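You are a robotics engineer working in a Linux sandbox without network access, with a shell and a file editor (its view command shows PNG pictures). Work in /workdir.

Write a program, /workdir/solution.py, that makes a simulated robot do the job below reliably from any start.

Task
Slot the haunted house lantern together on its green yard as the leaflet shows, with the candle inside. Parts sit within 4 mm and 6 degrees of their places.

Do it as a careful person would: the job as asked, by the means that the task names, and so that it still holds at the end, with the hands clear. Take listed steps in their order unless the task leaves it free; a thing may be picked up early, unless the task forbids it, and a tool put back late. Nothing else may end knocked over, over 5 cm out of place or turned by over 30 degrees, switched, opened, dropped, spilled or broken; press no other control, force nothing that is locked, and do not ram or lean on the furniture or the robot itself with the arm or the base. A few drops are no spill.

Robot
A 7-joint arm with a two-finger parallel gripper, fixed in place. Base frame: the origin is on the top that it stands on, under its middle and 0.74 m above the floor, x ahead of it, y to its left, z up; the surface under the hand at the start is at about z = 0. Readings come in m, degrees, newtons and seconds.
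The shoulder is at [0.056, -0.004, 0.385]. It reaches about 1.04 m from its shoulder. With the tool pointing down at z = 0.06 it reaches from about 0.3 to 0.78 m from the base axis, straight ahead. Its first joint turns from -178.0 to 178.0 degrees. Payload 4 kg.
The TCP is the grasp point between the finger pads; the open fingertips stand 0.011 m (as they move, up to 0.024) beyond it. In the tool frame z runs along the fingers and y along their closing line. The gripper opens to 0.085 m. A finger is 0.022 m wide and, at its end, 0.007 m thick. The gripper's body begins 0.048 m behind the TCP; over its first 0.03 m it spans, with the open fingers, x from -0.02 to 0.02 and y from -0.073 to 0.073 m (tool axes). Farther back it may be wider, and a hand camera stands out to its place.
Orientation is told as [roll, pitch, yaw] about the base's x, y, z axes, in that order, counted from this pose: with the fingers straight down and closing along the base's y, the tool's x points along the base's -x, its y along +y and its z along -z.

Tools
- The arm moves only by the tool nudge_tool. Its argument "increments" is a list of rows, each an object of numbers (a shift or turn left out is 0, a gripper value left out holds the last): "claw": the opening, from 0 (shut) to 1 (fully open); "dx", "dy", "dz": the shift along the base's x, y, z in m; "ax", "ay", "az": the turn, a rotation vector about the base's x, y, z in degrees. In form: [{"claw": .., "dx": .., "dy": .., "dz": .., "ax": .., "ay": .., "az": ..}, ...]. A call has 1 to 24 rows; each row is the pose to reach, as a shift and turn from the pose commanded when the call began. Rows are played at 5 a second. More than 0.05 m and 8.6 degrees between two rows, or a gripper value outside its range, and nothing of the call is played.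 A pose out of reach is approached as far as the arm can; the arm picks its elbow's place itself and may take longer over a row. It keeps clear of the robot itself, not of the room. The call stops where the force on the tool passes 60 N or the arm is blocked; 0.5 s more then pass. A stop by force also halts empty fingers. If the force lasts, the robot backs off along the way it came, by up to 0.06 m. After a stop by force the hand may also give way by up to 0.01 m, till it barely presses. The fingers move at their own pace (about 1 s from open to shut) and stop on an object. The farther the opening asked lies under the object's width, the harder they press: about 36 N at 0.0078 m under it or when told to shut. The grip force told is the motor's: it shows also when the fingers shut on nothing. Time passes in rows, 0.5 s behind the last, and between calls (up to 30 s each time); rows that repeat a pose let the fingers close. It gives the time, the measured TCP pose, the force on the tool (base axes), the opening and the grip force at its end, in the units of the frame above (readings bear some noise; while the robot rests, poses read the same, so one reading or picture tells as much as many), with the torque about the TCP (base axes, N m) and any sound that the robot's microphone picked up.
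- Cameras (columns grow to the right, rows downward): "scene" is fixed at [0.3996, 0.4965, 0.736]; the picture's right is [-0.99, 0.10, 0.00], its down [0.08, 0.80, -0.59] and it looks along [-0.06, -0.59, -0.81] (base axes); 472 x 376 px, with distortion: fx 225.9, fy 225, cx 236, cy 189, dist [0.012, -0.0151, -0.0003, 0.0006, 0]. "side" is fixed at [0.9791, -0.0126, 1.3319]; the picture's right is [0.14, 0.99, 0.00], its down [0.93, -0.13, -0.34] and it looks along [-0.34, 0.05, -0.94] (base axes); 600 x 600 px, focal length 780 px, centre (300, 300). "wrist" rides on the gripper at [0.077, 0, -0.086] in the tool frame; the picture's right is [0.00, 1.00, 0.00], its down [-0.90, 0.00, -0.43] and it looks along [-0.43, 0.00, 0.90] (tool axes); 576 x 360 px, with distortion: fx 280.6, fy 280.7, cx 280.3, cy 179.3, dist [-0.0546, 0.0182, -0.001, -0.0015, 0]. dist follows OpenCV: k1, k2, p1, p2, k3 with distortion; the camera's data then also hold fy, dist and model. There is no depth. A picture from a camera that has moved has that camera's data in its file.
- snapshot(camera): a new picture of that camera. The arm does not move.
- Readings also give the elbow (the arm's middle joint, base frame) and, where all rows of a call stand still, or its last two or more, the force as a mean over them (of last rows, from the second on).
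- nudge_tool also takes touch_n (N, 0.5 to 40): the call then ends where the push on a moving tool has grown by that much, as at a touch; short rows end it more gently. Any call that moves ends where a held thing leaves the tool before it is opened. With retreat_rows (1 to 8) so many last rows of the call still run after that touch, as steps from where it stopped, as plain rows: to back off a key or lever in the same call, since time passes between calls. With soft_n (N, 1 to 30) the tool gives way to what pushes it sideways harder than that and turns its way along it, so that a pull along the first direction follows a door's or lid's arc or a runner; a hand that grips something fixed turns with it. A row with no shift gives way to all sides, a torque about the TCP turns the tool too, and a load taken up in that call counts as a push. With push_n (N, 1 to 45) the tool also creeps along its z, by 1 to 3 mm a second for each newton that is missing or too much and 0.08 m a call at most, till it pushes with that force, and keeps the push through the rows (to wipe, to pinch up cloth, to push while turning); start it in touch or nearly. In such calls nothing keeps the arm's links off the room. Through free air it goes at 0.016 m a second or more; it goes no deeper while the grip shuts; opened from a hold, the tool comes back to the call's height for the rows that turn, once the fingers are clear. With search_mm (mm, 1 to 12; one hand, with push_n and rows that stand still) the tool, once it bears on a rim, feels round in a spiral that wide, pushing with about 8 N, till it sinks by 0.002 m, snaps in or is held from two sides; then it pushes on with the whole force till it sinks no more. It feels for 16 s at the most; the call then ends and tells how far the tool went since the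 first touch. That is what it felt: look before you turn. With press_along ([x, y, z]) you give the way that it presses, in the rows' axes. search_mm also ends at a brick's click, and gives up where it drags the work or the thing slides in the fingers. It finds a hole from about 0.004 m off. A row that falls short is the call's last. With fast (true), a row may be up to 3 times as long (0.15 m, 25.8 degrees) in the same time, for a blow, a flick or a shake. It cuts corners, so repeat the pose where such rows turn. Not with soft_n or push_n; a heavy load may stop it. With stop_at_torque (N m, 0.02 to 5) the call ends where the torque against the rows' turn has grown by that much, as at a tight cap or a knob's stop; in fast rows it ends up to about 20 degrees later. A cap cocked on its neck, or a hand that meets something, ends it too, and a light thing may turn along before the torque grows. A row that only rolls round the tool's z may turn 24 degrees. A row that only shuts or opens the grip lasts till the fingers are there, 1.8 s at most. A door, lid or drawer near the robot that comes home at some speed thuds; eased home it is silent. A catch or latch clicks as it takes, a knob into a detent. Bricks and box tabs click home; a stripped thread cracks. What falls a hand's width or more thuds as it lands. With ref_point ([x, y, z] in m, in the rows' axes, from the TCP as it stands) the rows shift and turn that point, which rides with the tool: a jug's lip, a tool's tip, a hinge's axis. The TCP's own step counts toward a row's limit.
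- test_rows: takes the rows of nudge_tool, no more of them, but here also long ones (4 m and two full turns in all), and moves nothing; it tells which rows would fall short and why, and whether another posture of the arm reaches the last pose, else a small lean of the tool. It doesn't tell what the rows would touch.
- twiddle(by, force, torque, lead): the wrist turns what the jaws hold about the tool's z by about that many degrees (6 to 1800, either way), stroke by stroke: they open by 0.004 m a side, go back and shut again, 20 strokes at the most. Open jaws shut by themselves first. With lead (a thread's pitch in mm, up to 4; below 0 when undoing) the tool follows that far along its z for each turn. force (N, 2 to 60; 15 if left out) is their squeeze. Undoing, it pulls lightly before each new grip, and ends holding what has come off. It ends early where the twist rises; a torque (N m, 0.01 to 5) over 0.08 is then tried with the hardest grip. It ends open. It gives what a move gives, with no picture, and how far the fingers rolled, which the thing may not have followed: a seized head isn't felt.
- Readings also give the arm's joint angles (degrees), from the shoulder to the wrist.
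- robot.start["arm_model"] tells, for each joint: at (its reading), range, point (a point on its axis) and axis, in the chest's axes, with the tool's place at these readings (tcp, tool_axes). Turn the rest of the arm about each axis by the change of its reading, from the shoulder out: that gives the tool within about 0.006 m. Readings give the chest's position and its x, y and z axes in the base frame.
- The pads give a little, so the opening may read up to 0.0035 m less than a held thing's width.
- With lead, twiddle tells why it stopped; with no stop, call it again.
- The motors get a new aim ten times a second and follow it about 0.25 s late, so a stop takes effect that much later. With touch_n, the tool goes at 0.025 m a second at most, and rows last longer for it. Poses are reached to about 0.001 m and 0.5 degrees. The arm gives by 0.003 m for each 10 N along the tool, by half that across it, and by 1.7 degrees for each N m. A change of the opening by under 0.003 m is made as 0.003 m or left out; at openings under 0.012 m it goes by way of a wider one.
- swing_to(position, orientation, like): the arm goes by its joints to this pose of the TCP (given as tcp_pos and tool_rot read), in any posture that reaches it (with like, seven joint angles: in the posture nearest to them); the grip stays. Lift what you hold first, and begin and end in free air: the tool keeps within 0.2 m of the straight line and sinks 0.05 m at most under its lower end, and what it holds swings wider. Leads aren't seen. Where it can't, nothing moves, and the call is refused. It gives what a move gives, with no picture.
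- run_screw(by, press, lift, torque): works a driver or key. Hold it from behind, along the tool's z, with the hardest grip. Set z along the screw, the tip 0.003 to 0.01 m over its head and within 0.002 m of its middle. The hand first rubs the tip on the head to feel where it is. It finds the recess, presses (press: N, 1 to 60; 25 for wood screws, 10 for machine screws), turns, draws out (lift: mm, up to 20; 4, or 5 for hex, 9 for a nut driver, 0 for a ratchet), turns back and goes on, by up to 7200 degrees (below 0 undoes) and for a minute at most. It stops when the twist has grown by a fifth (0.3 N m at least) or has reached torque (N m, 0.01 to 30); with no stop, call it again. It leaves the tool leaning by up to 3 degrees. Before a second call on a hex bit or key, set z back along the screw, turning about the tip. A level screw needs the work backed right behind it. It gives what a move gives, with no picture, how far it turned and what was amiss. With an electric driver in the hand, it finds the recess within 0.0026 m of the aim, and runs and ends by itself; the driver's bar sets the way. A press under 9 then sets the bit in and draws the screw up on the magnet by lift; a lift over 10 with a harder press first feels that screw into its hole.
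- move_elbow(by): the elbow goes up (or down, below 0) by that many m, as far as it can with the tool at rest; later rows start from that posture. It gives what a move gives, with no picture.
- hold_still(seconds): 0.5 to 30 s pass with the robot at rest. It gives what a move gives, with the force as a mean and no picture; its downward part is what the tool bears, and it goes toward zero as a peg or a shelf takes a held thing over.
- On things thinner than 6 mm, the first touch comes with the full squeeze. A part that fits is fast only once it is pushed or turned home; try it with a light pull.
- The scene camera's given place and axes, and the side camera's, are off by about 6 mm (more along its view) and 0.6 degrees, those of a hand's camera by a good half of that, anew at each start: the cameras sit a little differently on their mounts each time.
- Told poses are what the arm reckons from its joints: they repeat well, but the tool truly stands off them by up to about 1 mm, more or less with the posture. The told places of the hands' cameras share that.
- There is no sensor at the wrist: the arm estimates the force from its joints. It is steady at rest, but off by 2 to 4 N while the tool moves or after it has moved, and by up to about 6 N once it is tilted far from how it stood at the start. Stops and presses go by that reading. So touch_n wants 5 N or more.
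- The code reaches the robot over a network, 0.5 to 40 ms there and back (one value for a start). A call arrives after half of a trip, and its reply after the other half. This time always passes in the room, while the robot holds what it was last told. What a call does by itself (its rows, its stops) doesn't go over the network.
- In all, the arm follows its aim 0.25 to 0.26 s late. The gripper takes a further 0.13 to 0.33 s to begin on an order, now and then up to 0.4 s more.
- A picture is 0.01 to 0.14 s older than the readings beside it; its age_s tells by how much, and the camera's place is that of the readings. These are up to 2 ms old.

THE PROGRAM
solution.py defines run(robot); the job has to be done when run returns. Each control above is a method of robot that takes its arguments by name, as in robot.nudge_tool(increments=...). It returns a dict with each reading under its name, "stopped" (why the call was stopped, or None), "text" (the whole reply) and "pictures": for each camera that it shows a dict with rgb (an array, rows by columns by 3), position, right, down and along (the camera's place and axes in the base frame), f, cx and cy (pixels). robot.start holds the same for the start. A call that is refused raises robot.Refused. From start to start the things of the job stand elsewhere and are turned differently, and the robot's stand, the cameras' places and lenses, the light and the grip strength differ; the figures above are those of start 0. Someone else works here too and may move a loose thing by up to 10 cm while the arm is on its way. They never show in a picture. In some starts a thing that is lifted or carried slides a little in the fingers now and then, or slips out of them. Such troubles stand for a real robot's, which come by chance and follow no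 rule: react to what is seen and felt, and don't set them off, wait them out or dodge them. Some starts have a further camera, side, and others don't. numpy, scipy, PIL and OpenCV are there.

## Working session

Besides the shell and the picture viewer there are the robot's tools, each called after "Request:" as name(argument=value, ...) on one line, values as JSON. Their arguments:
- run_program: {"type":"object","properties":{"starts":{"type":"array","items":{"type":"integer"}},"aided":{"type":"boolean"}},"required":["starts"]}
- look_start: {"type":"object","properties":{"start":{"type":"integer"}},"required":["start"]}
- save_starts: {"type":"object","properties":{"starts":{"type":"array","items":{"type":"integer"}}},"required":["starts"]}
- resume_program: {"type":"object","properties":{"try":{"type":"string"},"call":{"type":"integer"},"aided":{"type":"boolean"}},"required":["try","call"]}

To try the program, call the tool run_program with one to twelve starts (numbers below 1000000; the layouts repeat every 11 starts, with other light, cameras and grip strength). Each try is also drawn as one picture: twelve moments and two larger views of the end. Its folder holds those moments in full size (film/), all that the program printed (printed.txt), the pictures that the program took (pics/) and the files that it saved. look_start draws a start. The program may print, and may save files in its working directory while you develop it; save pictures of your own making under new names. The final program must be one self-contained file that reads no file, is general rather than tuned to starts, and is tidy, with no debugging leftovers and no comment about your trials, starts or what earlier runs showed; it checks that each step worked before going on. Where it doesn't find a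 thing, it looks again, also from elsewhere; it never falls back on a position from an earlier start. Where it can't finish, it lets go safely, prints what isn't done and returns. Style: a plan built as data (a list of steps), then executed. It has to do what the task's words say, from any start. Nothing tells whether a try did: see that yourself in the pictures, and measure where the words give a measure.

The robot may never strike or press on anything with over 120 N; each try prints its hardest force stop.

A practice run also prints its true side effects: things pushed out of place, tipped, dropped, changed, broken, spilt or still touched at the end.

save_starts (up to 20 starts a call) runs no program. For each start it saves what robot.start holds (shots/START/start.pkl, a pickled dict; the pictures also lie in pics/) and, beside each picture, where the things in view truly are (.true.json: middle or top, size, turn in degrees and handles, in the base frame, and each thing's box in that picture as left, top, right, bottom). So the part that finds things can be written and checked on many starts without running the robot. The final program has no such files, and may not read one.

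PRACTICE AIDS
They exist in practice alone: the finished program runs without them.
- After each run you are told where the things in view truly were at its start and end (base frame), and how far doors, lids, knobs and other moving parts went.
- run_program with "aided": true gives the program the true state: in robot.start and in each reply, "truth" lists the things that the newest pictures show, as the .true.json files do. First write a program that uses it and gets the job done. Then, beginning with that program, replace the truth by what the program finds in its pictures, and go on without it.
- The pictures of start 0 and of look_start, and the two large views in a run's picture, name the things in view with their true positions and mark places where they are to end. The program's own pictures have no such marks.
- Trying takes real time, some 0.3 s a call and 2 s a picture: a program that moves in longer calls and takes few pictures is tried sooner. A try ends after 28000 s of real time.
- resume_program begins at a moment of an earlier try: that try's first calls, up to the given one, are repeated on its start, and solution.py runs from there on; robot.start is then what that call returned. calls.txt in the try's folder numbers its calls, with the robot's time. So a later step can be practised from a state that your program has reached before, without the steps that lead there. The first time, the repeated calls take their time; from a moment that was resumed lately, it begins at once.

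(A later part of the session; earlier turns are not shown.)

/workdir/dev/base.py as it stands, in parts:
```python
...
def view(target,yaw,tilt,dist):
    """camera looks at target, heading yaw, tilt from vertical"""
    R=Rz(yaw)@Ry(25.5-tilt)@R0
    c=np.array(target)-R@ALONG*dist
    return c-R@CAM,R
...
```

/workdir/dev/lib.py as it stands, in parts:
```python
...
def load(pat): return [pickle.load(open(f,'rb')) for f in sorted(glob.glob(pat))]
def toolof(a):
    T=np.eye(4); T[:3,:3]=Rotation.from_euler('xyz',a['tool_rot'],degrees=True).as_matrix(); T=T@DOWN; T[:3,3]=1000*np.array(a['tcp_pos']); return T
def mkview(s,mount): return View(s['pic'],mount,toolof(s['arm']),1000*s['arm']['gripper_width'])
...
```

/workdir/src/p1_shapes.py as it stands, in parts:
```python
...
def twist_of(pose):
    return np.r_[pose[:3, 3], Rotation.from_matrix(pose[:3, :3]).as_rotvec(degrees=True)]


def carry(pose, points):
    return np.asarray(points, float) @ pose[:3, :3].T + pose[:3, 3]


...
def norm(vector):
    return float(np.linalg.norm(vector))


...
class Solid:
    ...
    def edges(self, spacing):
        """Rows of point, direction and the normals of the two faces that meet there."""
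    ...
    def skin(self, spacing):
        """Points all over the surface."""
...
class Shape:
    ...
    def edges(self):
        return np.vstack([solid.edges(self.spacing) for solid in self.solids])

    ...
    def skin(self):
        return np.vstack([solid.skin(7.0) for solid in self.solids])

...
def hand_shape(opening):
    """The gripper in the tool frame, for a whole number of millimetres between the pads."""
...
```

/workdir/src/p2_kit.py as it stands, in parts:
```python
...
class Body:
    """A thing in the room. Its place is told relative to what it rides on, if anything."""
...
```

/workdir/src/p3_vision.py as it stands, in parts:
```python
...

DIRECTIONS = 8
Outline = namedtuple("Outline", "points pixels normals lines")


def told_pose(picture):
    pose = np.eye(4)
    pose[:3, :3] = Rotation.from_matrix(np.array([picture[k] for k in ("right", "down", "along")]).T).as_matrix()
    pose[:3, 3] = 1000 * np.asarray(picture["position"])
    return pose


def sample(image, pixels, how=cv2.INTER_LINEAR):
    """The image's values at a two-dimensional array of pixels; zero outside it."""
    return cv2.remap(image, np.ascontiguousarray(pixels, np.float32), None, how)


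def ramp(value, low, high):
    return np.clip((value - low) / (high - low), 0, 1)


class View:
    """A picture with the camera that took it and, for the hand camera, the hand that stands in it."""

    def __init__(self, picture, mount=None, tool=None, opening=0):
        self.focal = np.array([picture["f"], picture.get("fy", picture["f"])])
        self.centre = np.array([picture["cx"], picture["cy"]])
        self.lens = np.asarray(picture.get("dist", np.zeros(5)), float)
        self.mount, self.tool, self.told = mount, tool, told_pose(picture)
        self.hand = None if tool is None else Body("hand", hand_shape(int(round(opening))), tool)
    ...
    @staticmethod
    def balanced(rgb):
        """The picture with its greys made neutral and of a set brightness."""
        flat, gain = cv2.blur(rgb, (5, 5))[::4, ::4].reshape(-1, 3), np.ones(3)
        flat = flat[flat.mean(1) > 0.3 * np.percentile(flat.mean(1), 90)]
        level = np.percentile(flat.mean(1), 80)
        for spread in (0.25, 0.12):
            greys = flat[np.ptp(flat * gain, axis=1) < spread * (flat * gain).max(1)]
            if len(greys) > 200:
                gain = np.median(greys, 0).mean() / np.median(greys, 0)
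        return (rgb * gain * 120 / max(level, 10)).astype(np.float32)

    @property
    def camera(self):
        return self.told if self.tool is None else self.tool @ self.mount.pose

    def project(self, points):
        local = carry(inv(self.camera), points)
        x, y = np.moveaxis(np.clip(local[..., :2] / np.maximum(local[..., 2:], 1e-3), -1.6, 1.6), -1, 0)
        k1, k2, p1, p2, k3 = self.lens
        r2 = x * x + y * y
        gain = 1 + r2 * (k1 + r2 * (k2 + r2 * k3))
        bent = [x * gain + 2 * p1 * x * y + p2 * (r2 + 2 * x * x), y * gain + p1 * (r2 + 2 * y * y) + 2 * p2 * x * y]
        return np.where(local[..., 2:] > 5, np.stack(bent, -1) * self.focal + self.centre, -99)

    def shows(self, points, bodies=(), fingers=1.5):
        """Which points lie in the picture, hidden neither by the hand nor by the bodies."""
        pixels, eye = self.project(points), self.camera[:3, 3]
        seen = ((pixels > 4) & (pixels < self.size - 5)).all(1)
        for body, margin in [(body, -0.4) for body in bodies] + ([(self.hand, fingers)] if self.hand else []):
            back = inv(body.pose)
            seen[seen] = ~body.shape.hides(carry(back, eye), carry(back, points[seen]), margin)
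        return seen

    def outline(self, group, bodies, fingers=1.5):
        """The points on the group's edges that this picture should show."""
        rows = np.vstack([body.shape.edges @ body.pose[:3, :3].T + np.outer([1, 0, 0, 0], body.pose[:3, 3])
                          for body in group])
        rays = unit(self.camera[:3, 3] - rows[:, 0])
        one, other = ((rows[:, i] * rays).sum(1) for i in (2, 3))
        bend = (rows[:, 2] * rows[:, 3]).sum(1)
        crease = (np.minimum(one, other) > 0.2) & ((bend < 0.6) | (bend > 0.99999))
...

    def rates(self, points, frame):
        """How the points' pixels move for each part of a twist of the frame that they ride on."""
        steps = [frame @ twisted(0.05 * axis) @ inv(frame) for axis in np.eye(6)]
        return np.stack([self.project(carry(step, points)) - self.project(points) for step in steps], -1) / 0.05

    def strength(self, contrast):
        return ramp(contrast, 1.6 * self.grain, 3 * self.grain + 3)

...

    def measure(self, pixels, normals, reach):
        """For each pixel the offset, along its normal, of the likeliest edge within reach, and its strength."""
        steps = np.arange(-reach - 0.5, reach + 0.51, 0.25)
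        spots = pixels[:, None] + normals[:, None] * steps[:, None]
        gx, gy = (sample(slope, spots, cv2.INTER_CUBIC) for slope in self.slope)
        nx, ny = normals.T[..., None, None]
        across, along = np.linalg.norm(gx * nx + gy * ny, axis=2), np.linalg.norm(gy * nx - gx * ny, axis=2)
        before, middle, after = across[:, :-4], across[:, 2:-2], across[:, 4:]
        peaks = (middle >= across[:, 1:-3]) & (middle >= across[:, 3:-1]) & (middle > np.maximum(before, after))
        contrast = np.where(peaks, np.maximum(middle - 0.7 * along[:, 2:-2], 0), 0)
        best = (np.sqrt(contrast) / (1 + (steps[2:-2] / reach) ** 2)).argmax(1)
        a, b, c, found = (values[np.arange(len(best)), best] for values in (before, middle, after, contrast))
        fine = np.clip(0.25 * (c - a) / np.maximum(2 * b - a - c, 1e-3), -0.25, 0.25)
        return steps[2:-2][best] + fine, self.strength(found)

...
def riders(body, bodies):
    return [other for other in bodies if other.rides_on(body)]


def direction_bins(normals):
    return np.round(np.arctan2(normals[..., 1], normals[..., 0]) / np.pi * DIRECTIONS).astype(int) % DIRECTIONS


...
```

View /workdir/v/s.png

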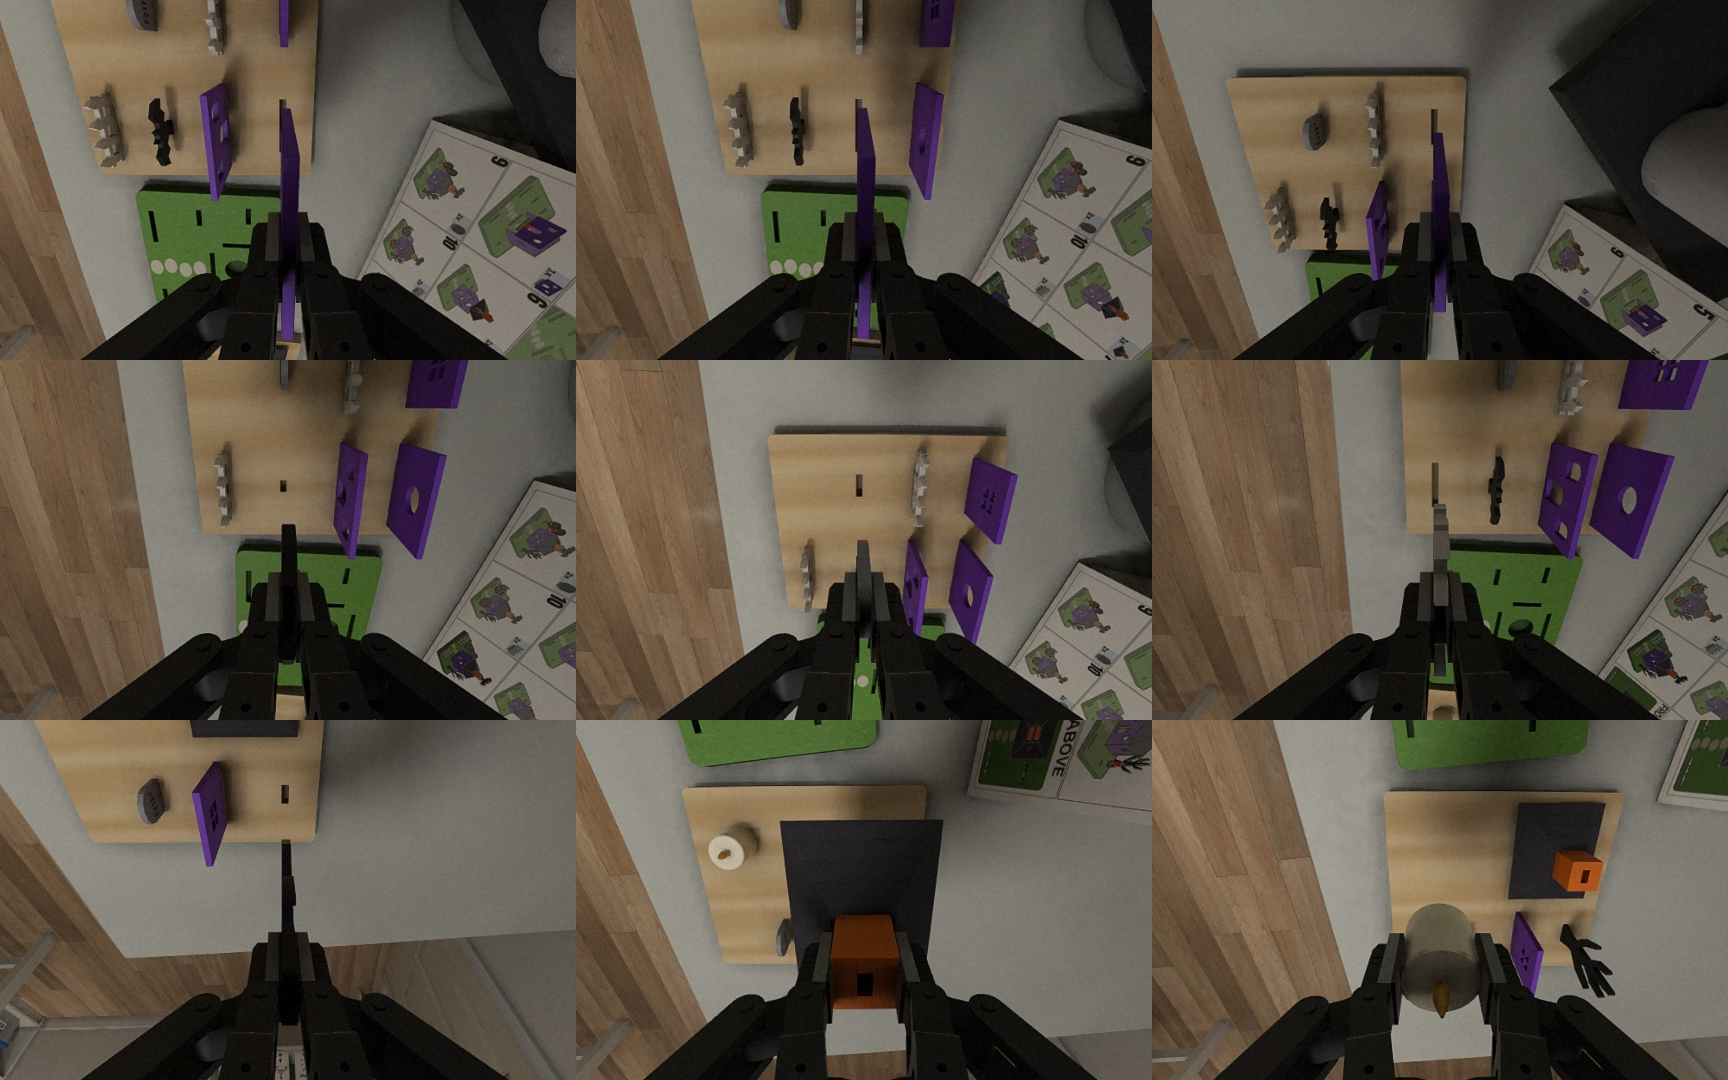

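```bash
cd /workdir/dev; cat >> lib.py <<'E'
TN={'rooftop bat':'bat','picket fence':'fence','bare tree':'tree','battery candle':'candle','tower roof':'roof','lantern yard':'yard','lantern parts board':'parts board','lantern fittings board':'fittings board'}
def truth_of(n):
    d={}
    for f in glob.glob(f'/workdir/shots/{n}/pics/*.true.json'):
        for t in json.load(open(f))['things']: d[(t['name'],tuple(t['centre']))]=t
    return list(d.values())
def true_bodies(things):
    out=[]
    for t in things:
        n=TN.get(t['name'],t['name']); c=1000*np.array(t['centre'])
        if n=='yard': out.append(Body(n,YARD,at(c[0],c[1],22,t['yaw'])))
        if n in BOARDS:
            b=Body(n,BOARDS[n],at(c[0],c[1],20,t['yaw'])); out.append(b)
            for k,x,y,tab in PACKING[n]: out.append(Body(k,KINDS[k].shape,at(x,y,0 if tab else KINDS[k].sink),b))
    return out
E
cat > t3.py <<'E'
from lib import *
import collections
acc=collections.defaultdict(list)
for n in range(20):
    s=pickle.load(open(f'../shots/{n}/start.pkl','rb')); B=true_bodies(truth_of(n))
    for cam,p in s['pictures'].items():
        v=View(p) if cam!='wrist' else View(p,Body('m',None,inv(toolof(s))@told_pose(p)),toolof(s),85)
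        for b in B:
            for so in b.shape.solids:
                pts=carry(b.pose,so.skin(7.0)); pts=pts[v.shows(pts,B)]
                if len(pts)>20: acc[so.colour].append((n,cam,b.name,np.median(sample(v.rgb,v.project(pts)[None])[0],0)))
for c,L in acc.items():
    if c=='wood': L=[l for l in L if 'board' in l[2]]
    A=np.array([l[3] for l in L]); ch=A/A.sum(1,keepdims=True)
    print(c,len(L),'rgb',np.percentile(A,50,0),'chroma',np.percentile(ch,[10,50,90],0).ravel(),'bright',np.percentile(A.mean(1),[5,25,50,75,95]))
S=load('../runs/003_start1/snap_*.pkl'); m,y,bs=pickle.load(open('s1.pkl','rb')); mount=Body('m',None,m)
B=true_bodies(truth_of(1))
for b in B:
    if b.name=='yard': b.pose=y
    if b.name=='parts board': b.pose=bs[0]
    if b.name=='fittings board': b.pose=bs[1]
acc=collections.defaultdict(list)
for s in S:
    v=mkview(s,mount)
    for b in B:
        for so in b.shape.solids:
            pts=carry(b.pose,so.skin(7.0)); pts=pts[v.shows(pts,B)]
            if len(pts)>10: acc[so.colour,b.name].append(np.median(sample(v.rgb,v.project(pts)[None])[0],0))
for c,A in acc.items():
    A=np.array(A); ch=A/A.sum(1,keepdims=True)
    print(c,len(A),'rgb',np.percentile(A,50,0),'chroma',np.percentile(ch,[10,50,90],0).ravel(),'bright',np.percentile(A.mean(1),[5,25,50,75,95]))
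E
python3 t3.py; python3 - <<'E'
import glob,json
for n in range(11):
    d={t['name']:t for f in glob.glob(f'/workdir/shots/{n}/pics/*.true.json') for t in json.load(open(f))['things']}
    print(n,[(k[8:],d[k]['size'],d[k]['foot_top_z']) for k in d if k.startswith('lantern')], len(d))
E
```

```text
green 60 rgb [67.71 97.2  48.22] chroma [0.31 0.44 0.22 0.32 0.46 0.22 0.32 0.46 0.24] bright [66.18 68.84 70.96 74.59 78.  ]
wood 72 rgb [126.   110.17  88.83] chroma [0.37 0.34 0.27 0.38 0.34 0.28 0.39 0.34 0.29] bright [ 72.93  91.24 108.76 114.86 123.35]
purple 109 rgb [52.39 30.5  68.71] chroma [0.33 0.17 0.33 0.34 0.21 0.45 0.37 0.32 0.49] bright [35.72 43.67 50.58 58.59 96.73]
white 62 rgb [94.17 86.47 76.29] chroma [0.36 0.33 0.27 0.37 0.34 0.29 0.39 0.34 0.31] bright [ 48.28  69.4   85.94  94.85 105.28]
black 102 rgb [41.06 36.07 38.76] chroma [0.33 0.31 0.26 0.36 0.33 0.31 0.4  0.34 0.35] bright [20.82 32.   37.22 54.25 90.54]
grey 59 rgb [83.81 75.65 66.03] chroma [0.35 0.33 0.28 0.37 0.34 0.29 0.38 0.34 0.31] bright [ 50.31  62.27  74.77  97.47 122.19]
cream 36 rgb [118.73 105.15  83.62] chroma [0.37 0.34 0.26 0.38 0.34 0.27 0.4  0.35 0.28] bright [ 69.35  86.92 101.99 115.81 125.18]
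flame 32 rgb [149.8  139.03 126.13] chroma [0.35 0.33 0.26 0.36 0.34 0.3  0.4  0.34 0.32] bright [ 96.64 115.86 135.93 155.37 166.71]
orange 36 rgb [104.51  52.62  32.77] chroma [0.47 0.27 0.14 0.54 0.29 0.17 0.58 0.33 0.23] bright [41.62 51.45 63.1  68.77 83.82]
('green', 'yard') 19 rgb [67.98 97.5  44.79] chroma [0.32 0.45 0.2  0.32 0.46 0.22 0.33 0.48 0.23] bright [58.81 64.87 70.25 72.12 75.3 ]
('wood', 'fittings board') 12 rgb [126.42 108.1   84.07] chroma [0.39 0.34 0.26 0.4  0.34 0.27 0.4  0.35 0.27] bright [ 68.99 101.53 106.34 111.38 120.1 ]
('purple', 'narrow wall') 14 rgb [50.72 27.21 67.19] chroma [0.34 0.16 0.42 0.35 0.19 0.46 0.37 0.22 0.48] bright [38.95 45.13 48.74 52.58 57.74]
('grey', 'gravestone') 14 rgb [64.02 56.28 52.42] chroma [0.36 0.33 0.29 0.37 0.33 0.3  0.38 0.33 0.31] bright [39.2  54.43 56.99 61.76 65.89]
('cream', 'candle') 7 rgb [102.18  86.    66.18] chroma [0.39 0.34 0.25 0.4  0.34 0.26 0.4  0.34 0.27] bright [72.8  81.68 84.27 86.66 89.51]
('flame', 'candle') 6 rgb [113.11  87.11  55.13] chroma [0.43 0.34 0.2  0.44 0.34 0.21 0.46 0.35 0.23] bright [76.37 83.74 84.88 88.1  94.36]
('black', 'roof') 10 rgb [33.76 31.35 35.3 ] chroma [0.33 0.31 0.34 0.34 0.31 0.35 0.35 0.32 0.36] bright [21.7  25.09 33.53 35.75 41.11]
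('orange', 'roof') 6 rgb [91.09 48.55 19.86] chroma [0.54 0.28 0.1  0.59 0.29 0.12 0.62 0.3  0.17] bright [41.87 45.82 55.89 59.87 61.81]
('wood', 'parts board') 16 rgb [107.57  91.08  72.38] chroma [0.39 0.33 0.26 0.39 0.34 0.27 0.4  0.34 0.28] bright [ 50.18  78.58  90.16 103.8  108.98]
('purple', 'round-window wall') 11 rgb [49.97 23.6  73.  ] chroma [0.34 0.16 0.45 0.34 0.17 0.49 0.35 0.2  0.5 ] bright [36.7  40.92 49.61 51.96 55.87]
('purple', 'door wall') 13 rgb [52.4  28.39 68.12] chroma [0.35 0.17 0.42 0.35 0.22 0.43 0.36 0.22 0.48] bright [34.29 44.11 49.54 54.5  60.63]
('white', 'fence') 23 rgb [88.2  79.73 70.7 ] chroma [0.37 0.33 0.27 0.37 0.34 0.29 0.4  0.34 0.3 ] bright [52.27 72.32 79.59 86.24 92.82]
('black', 'bat') 10 rgb [34.   28.81 24.1 ] chroma [0.38 0.32 0.26 0.4  0.33 0.28 0.4  0.34 0.29] bright [20.96 24.14 29.2  36.21 44.03]
('black', 'tree') 4 rgb [24.71 20.93 18.56] chroma [0.37 0.32 0.28 0.38 0.33 0.29 0.4  0.33 0.3 ] bright [20.05 20.52 21.41 22.35 22.94]
0 [('yard', [0.25, 0.19, 0.022], [0.0, 0.022]), ('parts board', [0.229, 0.259, 0.02], [0.0, 0.02])] 11
1 [('yard', [0.25, 0.19, 0.022], [0.0, 0.022]), ('leaflet', [0.42, 0.193, 0.265], [0.0, 0.265]), ('fittings board', [0.229, 0.259, 0.02], [0.0, 0.02]), ('parts board', [0.229, 0.259, 0.02], [0.0, 0.02])] 13
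2 [('yard', [0.25, 0.19, 0.022], [0.0, 0.022]), ('leaflet', [0.42, 0.193, 0.265], [0.0, 0.265]), ('fittings board', [0.229, 0.259, 0.02], [0.0, 0.02])] 12
3 [('yard', [0.25, 0.19, 0.022], [0.0, 0.022]), ('leaflet', [0.42, 0.193, 0.265], [0.0, 0.265]), ('fittings board', [0.229, 0.259, 0.02], [0.0, 0.02])] 12
4 [('yard', [0.25, 0.19, 0.022], [0.0, 0.022]), ('parts board', [0.229, 0.259, 0.02], [0.0, 0.02])] 11
5 [('yard', [0.25, 0.19, 0.022], [0.0, 0.022]), ('leaflet', [0.42, 0.193, 0.265], [0.0, 0.265]), ('fittings board', [0.229, 0.259, 0.02], [0.0, 0.02])] 12
6 [('yard', [0.25, 0.19, 0.022], [0.0, 0.022]), ('leaflet', [0.42, 0.193, 0.265], [0.0, 0.265]), ('fittings board', [0.229, 0.259, 0.02], [0.0, 0.02]), ('parts board', [0.229, 0.259, 0.02], [0.0, 0.02])] 13
7 [('yard', [0.25, 0.19, 0.022], [0.0, 0.022]), ('leaflet', [0.42, 0.193, 0.265], [0.0, 0.265]), ('fittings board', [0.229, 0.259, 0.02], [0.0, 0.02])] 12
8 [('yard', [0.25, 0.19, 0.022], [0.0, 0.022]), ('parts board', [0.229, 0.259, 0.02], [0.0, 0.02]), ('fittings board', [0.229, 0.259, 0.02], [0.0, 0.02]), ('leaflet', [0.42, 0.193, 0.265], [0.0, 0.265])] 13
9 [('yard', [0.25, 0.19, 0.022], [0.0, 0.022]), ('fittings board', [0.229, 0.259, 0.02], [0.0, 0.02]), ('leaflet', [0.42, 0.193, 0.265], [0.0, 0.265])] 12
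10 [('yard', [0.25, 0.19, 0.022], [0.0, 0.022]), ('parts board', [0.229, 0.259, 0.02], [0.0, 0.02])] 11
```

```bash
cd /workdir; python3 - <<'E'
s=open('src/p3_vision.py').read()
old_start=s.index('class View:')
old_end=s.index('    @property\n    def camera')
new='''def balanced(rgb):
    """The picture with its greys made neutral and of a set brightness."""
    flat, gain = cv2.blur(rgb, (5, 5))[::4, ::4].reshape(-1, 3), np.ones(3)
    flat = flat[flat.mean(1) > 0.3 * np.percentile(flat.mean(1), 90)]
    level = np.percentile(flat.mean(1), 80)
    for spread in (0.25, 0.12):
        greys = flat[np.ptp(flat * gain, axis=1) < spread * (flat * gain).max(1)]
        if len(greys) > 200:
            gain = np.median(greys, 0).mean() / np.median(greys, 0)
    return (rgb * gain * 120 / max(level, 10)).astype(np.float32)


class Image:
    """Colours and edges, of a picture or of its projection onto a level."""

    def __init__(self, rgb, grain=None):
        self.rgb, self.size = rgb, np.array(rgb.shape[1::-1])
        channels = rgb @ np.float32([[0.33, 0.7, -0.35], [0.34, -0.7, -0.35], [0.33, 0.0, 0.7]])
        smooth = cv2.GaussianBlur(channels, (0, 0), 0.6)
        self.slope = [cv2.Scharr(smooth, cv2.CV_32F, *order, scale=1 / 32) for order in ((1, 0), (0, 1))]
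        self.grain = grain or max(float(np.percentile(np.linalg.norm(self.slope[0], axis=2), 40)), 0.3)

    def strength(self, contrast):
        return ramp(contrast, 1.6 * self.grain, 3 * self.grain + 3)

    def edge_map(self, direction):
        """How surely each pixel lies on an edge whose normal has that direction."""
        angle = direction * np.pi / DIRECTIONS
        c, s = np.float32(np.cos(angle)), np.float32(np.sin(angle))
        across = np.linalg.norm(c * self.slope[0] + s * self.slope[1], axis=2)
        along = np.linalg.norm(c * self.slope[1] - s * self.slope[0], axis=2)
        peak = across / np.maximum(cv2.dilate(across, np.ones((3, 3), np.uint8)), 1e-3)
        return (self.strength(across - 0.7 * along) * ramp(peak, 0.45, 0.95)).astype(np.float32)

    @functools.cached_property
    def edge_maps(self):
        return np.array([self.edge_map(direction) for direction in range(DIRECTIONS)])

    def likeness(self, colour):
        """How much each pixel looks like that paint."""
        shares, tolerance, dim, bright = PAINTS[colour]
        level = np.maximum(self.rgb.mean(2), 1)
        off = np.linalg.norm(self.rgb / (3 * level[..., None]) - np.float32(shares), axis=2)
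        return ramp(tolerance - off, 0, tolerance / 2) * ramp(np.minimum(level - dim, bright - level), -8, 8)


class View(Image):
    """A picture with the camera that took it and, for the hand camera, the hand that stands in it."""

    def __init__(self, picture, mount=None, tool=None, opening=0):
        super().__init__(balanced(np.asarray(picture["rgb"], np.float32)[..., :3]))
        self.focal = np.array([picture["f"], picture.get("fy", picture["f"])])
        self.centre = np.array([picture["cx"], picture["cy"]])
        self.lens = np.asarray(picture.get("dist", np.zeros(5)), float)
        self.mount, self.tool, self.told = mount, tool, told_pose(picture)
        self.hand = None if tool is None else Body("hand", hand_shape(int(round(opening))), tool)

'''
s=s[:old_start]+new+s[old_end:]
a=s.index('    def strength(self, contrast):',s.index('def rates'))
b=s.index('    def measure(')
s=s[:a]+'''    def flattened(self, xs, ys, level):
        """The picture as it would lie on that level, over a grid of places."""
        places = np.stack(np.broadcast_arrays(xs, ys[:, None], level), -1)
        shrink = (xs[1] - xs[0]) * self.focal[0] / norm(places.mean((0, 1)) - self.camera[:3, 3])
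        smooth = cv2.GaussianBlur(self.rgb, (0, 0), max(0.4 * shrink, 0.3))
        pixels = self.project(places)
        inside = ((pixels > 0) & (pixels < self.size - 1)).all(-1)
        inside = cv2.erode(inside.astype(np.uint8), np.ones((5, 5), np.uint8))
        return Image(sample(smooth, pixels), self.grain), inside

'''+s[b:]
s=s.replace('''DIRECTIONS = 8
''','''DIRECTIONS = 8
# For each paint: its shares of red, green and blue, how far they may be off, and its range of brightness.
PAINTS = {
    "green": ((0.32, 0.46, 0.22), 0.08, 25, 130), "wood": ((0.39, 0.34, 0.27), 0.05, 50, 170),
    "purple": ((0.34, 0.19, 0.47), 0.13, 15, 110), "orange": ((0.57, 0.29, 0.14), 0.14, 25, 140),
    "black": ((0.35, 0.32, 0.33), 0.16, -10, 48), "grey": ((0.35, 0.33, 0.32), 0.08, 40, 100),
    "white": ((0.35, 0.33, 0.32), 0.08, 75, 300), "cream": ((0.37, 0.34, 0.29), 0.08, 75, 300),
    "flame": ((0.45, 0.34, 0.21), 0.12, 50, 220),
}
''')
s+='''

def thinned(rows, count):
    return rows[np.unique(np.linspace(0, len(rows) - 1, count).astype(int))] if len(rows) else rows


def signature(group):
    """What the group shows from above: sets of points, each with its paint or with the normals of its edges."""
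    painted, rims = {}, []
    for body in group:
        for solid in body.shape.solids:
            points = carry(body.pose, solid.skin(7.0))
            if body.shape.box[1, 2] == 0:
                points = points[points[:, 2] > points[:, 2].max() - 1]
            if body.shape.box[1, 2] == 0 or solid.colour != "wood" or len(group) == 1:
                painted.setdefault(solid.colour, []).append(points)
        rows = body.shape.edges @ body.pose[:3, :3].T + np.outer([1, 0, 0, 0], body.pose[:3, 3])
        rims.append(rows[(np.abs(rows[:, 1, 2]) < 0.2) & (rows[:, 2:, 2].max(1) > 0.6)])
    rims = thinned(np.vstack(rims), 220)
    return {colour: thinned(np.vstack(points), 40) for colour, points in painted.items()}, rims


def sweep(views, body, bodies, centre, radius, cell, count=4):
    """The likeliest poses of the body within the radius of the centre, at its present height and tilt."""
    paints, rims = signature(riders(body, bodies))
    origin = body.pose[:3, 3] * (1, 1, 0)
    extent = max(np.linalg.norm((points - origin)[:, :2], axis=1).max() for points in [rims[:, 0], *paints.values()])
    inner, border = int(radius / cell), int(extent / cell) + 2
    xs, ys = (centre[i] + cell * np.arange(-inner - border, inner + border + 1) for i in (0, 1))

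    @functools.cache
    def flattened(level):
        return [view.flattened(xs, ys, body.pose[2, 3] + level) for view in views]

    @functools.cache
    def evidence(level, cue):
        maps = [inside * (image.likeness(cue) if cue in PAINTS else image.edge_map(cue))
                for image, inside in flattened(level)]
        return cv2.GaussianBlur(np.mean(maps, 0).astype(np.float32), (0, 0), 0.7)

    def votes(points, cues, yaw):
        cells = np.round(carry(at(yaw=yaw), points - origin)[:, :2] / cell).astype(int) + border
        levels = np.round((points[:, 2] - body.pose[2, 3]) / (2 * cell)) * 2 * cell
        return sum(evidence(level, cue)[j:j + 2 * inner + 1, i:i + 2 * inner + 1]
                   for (i, j), level, cue in zip(cells, levels, cues)) / len(points)

    peaks = []
    for yaw in np.linspace(0, 360, int(np.clip(4 * extent / cell, 36, 120)), endpoint=False):
        normals = carry(at(yaw=yaw + 90), rims[:, 1])
        score = votes(rims[:, 0], direction_bins(normals), yaw)
        score += 0.6 * np.mean([votes(points, [colour] * len(points), yaw) for colour, points in paints.items()], 0)
        row, column = np.unravel_index(score.argmax(), score.shape)
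        peaks.append((score.max(), at(xs[border + column], ys[border + row], 0, yaw) @ at(*-origin) @ body.pose))
    best = []
    for score, pose in sorted(peaks, key=lambda peak: -peak[0]):
        if all(norm(twist_of(inv(pose) @ other)) > 20 for _, other in best):
            best.append((score, pose))
    return best[:count]
'''
open('src/p3_vision.py','w').write(s)
E
cd dev; cat > t4.py <<'E'
from lib import *
for n in range(20):
    s=pickle.load(open(f'../shots/{n}/start.pkl','rb')); T={b.name:b.pose for b in true_bodies(truth_of(n)) if b.parent is None}
    V={cam:(View(p) if cam!='wrist' else View(p,Body('m',None,inv(toolof(s))@told_pose(p)),toolof(s),85)) for cam,p in s['pictures'].items()}
    B=[Body('yard',YARD,at(0,0,22))]
    for nm in BOARDS:
        b=Body(nm,BOARDS[nm],at(0,0,20)); B.append(b)
        for k,x,y,tab in PACKING[nm]: B.append(Body(k,KINDS[k].shape,at(x,y,0 if tab else KINDS[k].sink),b))
    for use in (('scene','wrist'),('scene','wrist','side')):
      out=[]
      t=time.time()
      for b in B:
        if b.parent is None:
            r=sweep([V[c] for c in use],b,B,(350,0),750,10)
            if b.name in T: e=twist_of(inv(T[b.name])@r[0][1]); out.append(f'{b.name[:5]} {r[0][0]:.2f}/{r[1][0]:.2f} d={norm(e[:2]):.0f} a={e[5]:.0f}')
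            else: out.append(f'{b.name[:5]} {r[0][0]:.2f}/{r[1][0]:.2f} at {twist_of(r[0][1])[[0,1,5]].round()}')
      print(n,len(use),' | '.join(out),round(time.time()-t,1),flush=True)
E
python3 t4.py
```

```text
0 2 yard 0.81/0.70 d=4 a=2 | parts 0.52/0.52 d=543 a=-171 | fitti 0.64/0.59 at [690. 260.  48.] 5.0
0 3 yard 0.82/0.71 d=4 a=2 | parts 0.50/0.49 d=549 a=-171 | fitti 0.66/0.60 at [690. 260.  48.] 5.3
1 2 yard 0.83/0.73 d=9 a=-3 | parts 0.55/0.51 d=529 a=174 | fitti 0.67/0.58 d=3 a=3 4.4
1 3 yard 0.84/0.74 d=8 a=-3 | parts 0.59/0.54 d=4 a=-0 | fitti 0.70/0.59 d=3 a=3 5.5
2 2 yard 0.85/0.70 d=10 a=0 | parts 0.60/0.52 at [420.  70.  90.] | fitti 0.63/0.57 d=7 a=2 4.7
2 3 yard 0.87/0.71 d=0 a=0 | parts 0.64/0.51 at [430.  70.  90.] | fitti 0.65/0.55 d=7 a=2 5.5
3 2 yard 0.63/0.58 d=8 a=-2 | parts 0.48/0.47 at [ 630.  190. -122.] | fitti 0.56/0.53 d=4 a=-0 4.6
3 3 yard 0.71/0.63 d=8 a=-2 | parts 0.55/0.49 at [ 270. -230.   48.] | fitti 0.63/0.55 d=4 a=-0 5.7
4 2 yard 0.70/0.58 d=9 a=4 | parts 0.56/0.49 d=7 a=-1 | fitti 0.52/0.48 at [420. 600.  90.] 4.7
4 3 yard 0.76/0.62 d=4 a=4 | parts 0.59/0.50 d=7 a=-1 | fitti 0.59/0.50 at [410. 600.  90.] 5.7
5 2 yard 0.81/0.74 d=8 a=-3 | parts 0.50/0.50 at [ 700.  180. -143.] | fitti 0.60/0.53 d=3 a=3 4.5
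5 3 yard 0.81/0.74 d=5 a=-3 | parts 0.53/0.50 at [ 340. -200.   42.] | fitti 0.62/0.54 d=3 a=3 5.3
6 2 yard 0.79/0.72 d=7 a=-3 | parts 0.52/0.51 d=550 a=7 | fitti 0.62/0.56 d=15 a=3 4.6
6 3 yard 0.80/0.72 d=6 a=-3 | parts 0.54/0.50 d=4 a=2 | fitti 0.65/0.57 d=6 a=3 5.4
7 2 yard 0.81/0.74 d=7 a=-1 | parts 0.50/0.49 at [740. 200.  48.] | fitti 0.62/0.53 d=5 a=-0 4.6
7 3 yard 0.84/0.76 d=7 a=-1 | parts 0.51/0.50 at [ 330. -200.   48.] | fitti 0.66/0.52 d=9 a=-0 5.4
8 2 yard 0.78/0.73 d=5 a=-2 | parts 0.52/0.52 d=525 a=165 | fitti 0.56/0.54 d=6 a=3 4.6
8 3 yard 0.72/0.66 d=9 a=4 | parts 0.51/0.50 d=567 a=-179 | fitti 0.60/0.55 d=8 a=3 5.6
9 2 yard 0.81/0.65 d=4 a=-2 | parts 0.53/0.53 at [ 670.  240. -122.] | fitti 0.58/0.55 d=7 a=3 4.8
9 3 yard 0.82/0.67 d=4 a=-2 | parts 0.54/0.52 at [ 340. -180.   48.] | fitti 0.64/0.57 d=7 a=3 5.2
10 2 yard 0.82/0.64 d=1 a=-2 | parts 0.50/0.50 d=596 a=-176 | fitti 0.54/0.46 at [710. 190.  58.] 4.4
10 3 yard 0.76/0.65 d=1 a=-2 | parts 0.51/0.50 d=562 a=-165 | fitti 0.58/0.52 at [700. 170.  53.] 5.4
11 2 yard 0.81/0.70 d=14 a=2 | parts 0.49/0.47 d=486 a=-7 | fitti 0.52/0.48 at [700. 240.  48.] 4.8
11 3 yard 0.82/0.70 d=4 a=-4 | parts 0.48/0.48 d=486 a=-2 | fitti 0.56/0.51 at [690. 250.  48.] 5.7
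12 2 yard 0.85/0.71 d=5 a=-3 | parts 0.50/0.46 d=539 a=-6 | fitti 0.47/0.44 at [710. 200.  37.] 4.8
12 3 yard 0.86/0.71 d=5 a=-3 | parts 0.47/0.46 d=539 a=-6 | fitti 0.55/0.47 at [710. 200.  37.] 5.7
13 2 yard 0.82/0.66 d=0 a=0 | parts 0.63/0.52 d=3 a=1 | fitti 0.55/0.53 at [430.  60.  90.] 3.7
13 3 yard 0.81/0.68 d=10 a=0 | parts 0.62/0.54 d=9 a=1 | fitti 0.59/0.56 at [400. 610.  85.] 5.1
14 2 yard 0.75/0.64 d=5 a=-2 | parts 0.53/0.51 at [ 760.  100. -138.] | fitti 0.62/0.55 d=7 a=-0 4.3
14 3 yard 0.74/0.67 d=5 a=-2 | parts 0.54/0.52 at [ 260. -220.   48.] | fitti 0.67/0.56 d=9 a=-0 5.3
15 2 yard 0.82/0.75 d=7 a=4 | parts 0.65/0.53 at [400.  60.  95.] | fitti 0.58/0.52 d=8 a=-1 4.2
15 3 yard 0.85/0.77 d=7 a=4 | parts 0.71/0.55 at [400.  50.  95.] | fitti 0.65/0.55 d=6 a=-1 5.5
16 2 yard 0.81/0.64 d=8 a=-3 | parts 0.56/0.54 d=542 a=-170 | fitti 0.64/0.56 d=3 a=-2 4.5
16 3 yard 0.70/0.60 d=8 a=-3 | parts 0.58/0.53 d=542 a=-170 | fitti 0.67/0.50 d=3 a=-2 5.4
17 2 yard 0.84/0.74 d=8 a=-3 | parts 0.54/0.53 d=4 a=2 | fitti 0.60/0.53 at [720. 210.  42.] 4.8
17 3 yard 0.84/0.73 d=7 a=-3 | parts 0.63/0.52 d=9 a=2 | fitti 0.65/0.54 at [720. 210.  42.] 5.4
18 2 yard 0.71/0.58 d=8 a=-1 | parts 0.45/0.44 d=478 a=-9 | fitti 0.43/0.42 at [ 830. -160.   37.] 4.3
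18 3 yard 0.77/0.63 d=8 a=-1 | parts 0.50/0.42 d=14 a=2 | fitti 0.51/0.42 at [730. 210.  48.] 5.3
19 2 yard 0.82/0.73 d=7 a=4 | parts 0.56/0.52 at [ 710.  210. -138.] | fitti 0.67/0.59 d=7 a=3 4.5
19 3 yard 0.81/0.71 d=7 a=4 | parts 0.54/0.53 at [ 320. -190.   42.] | fitti 0.67/0.60 d=8 a=3 5.4
```

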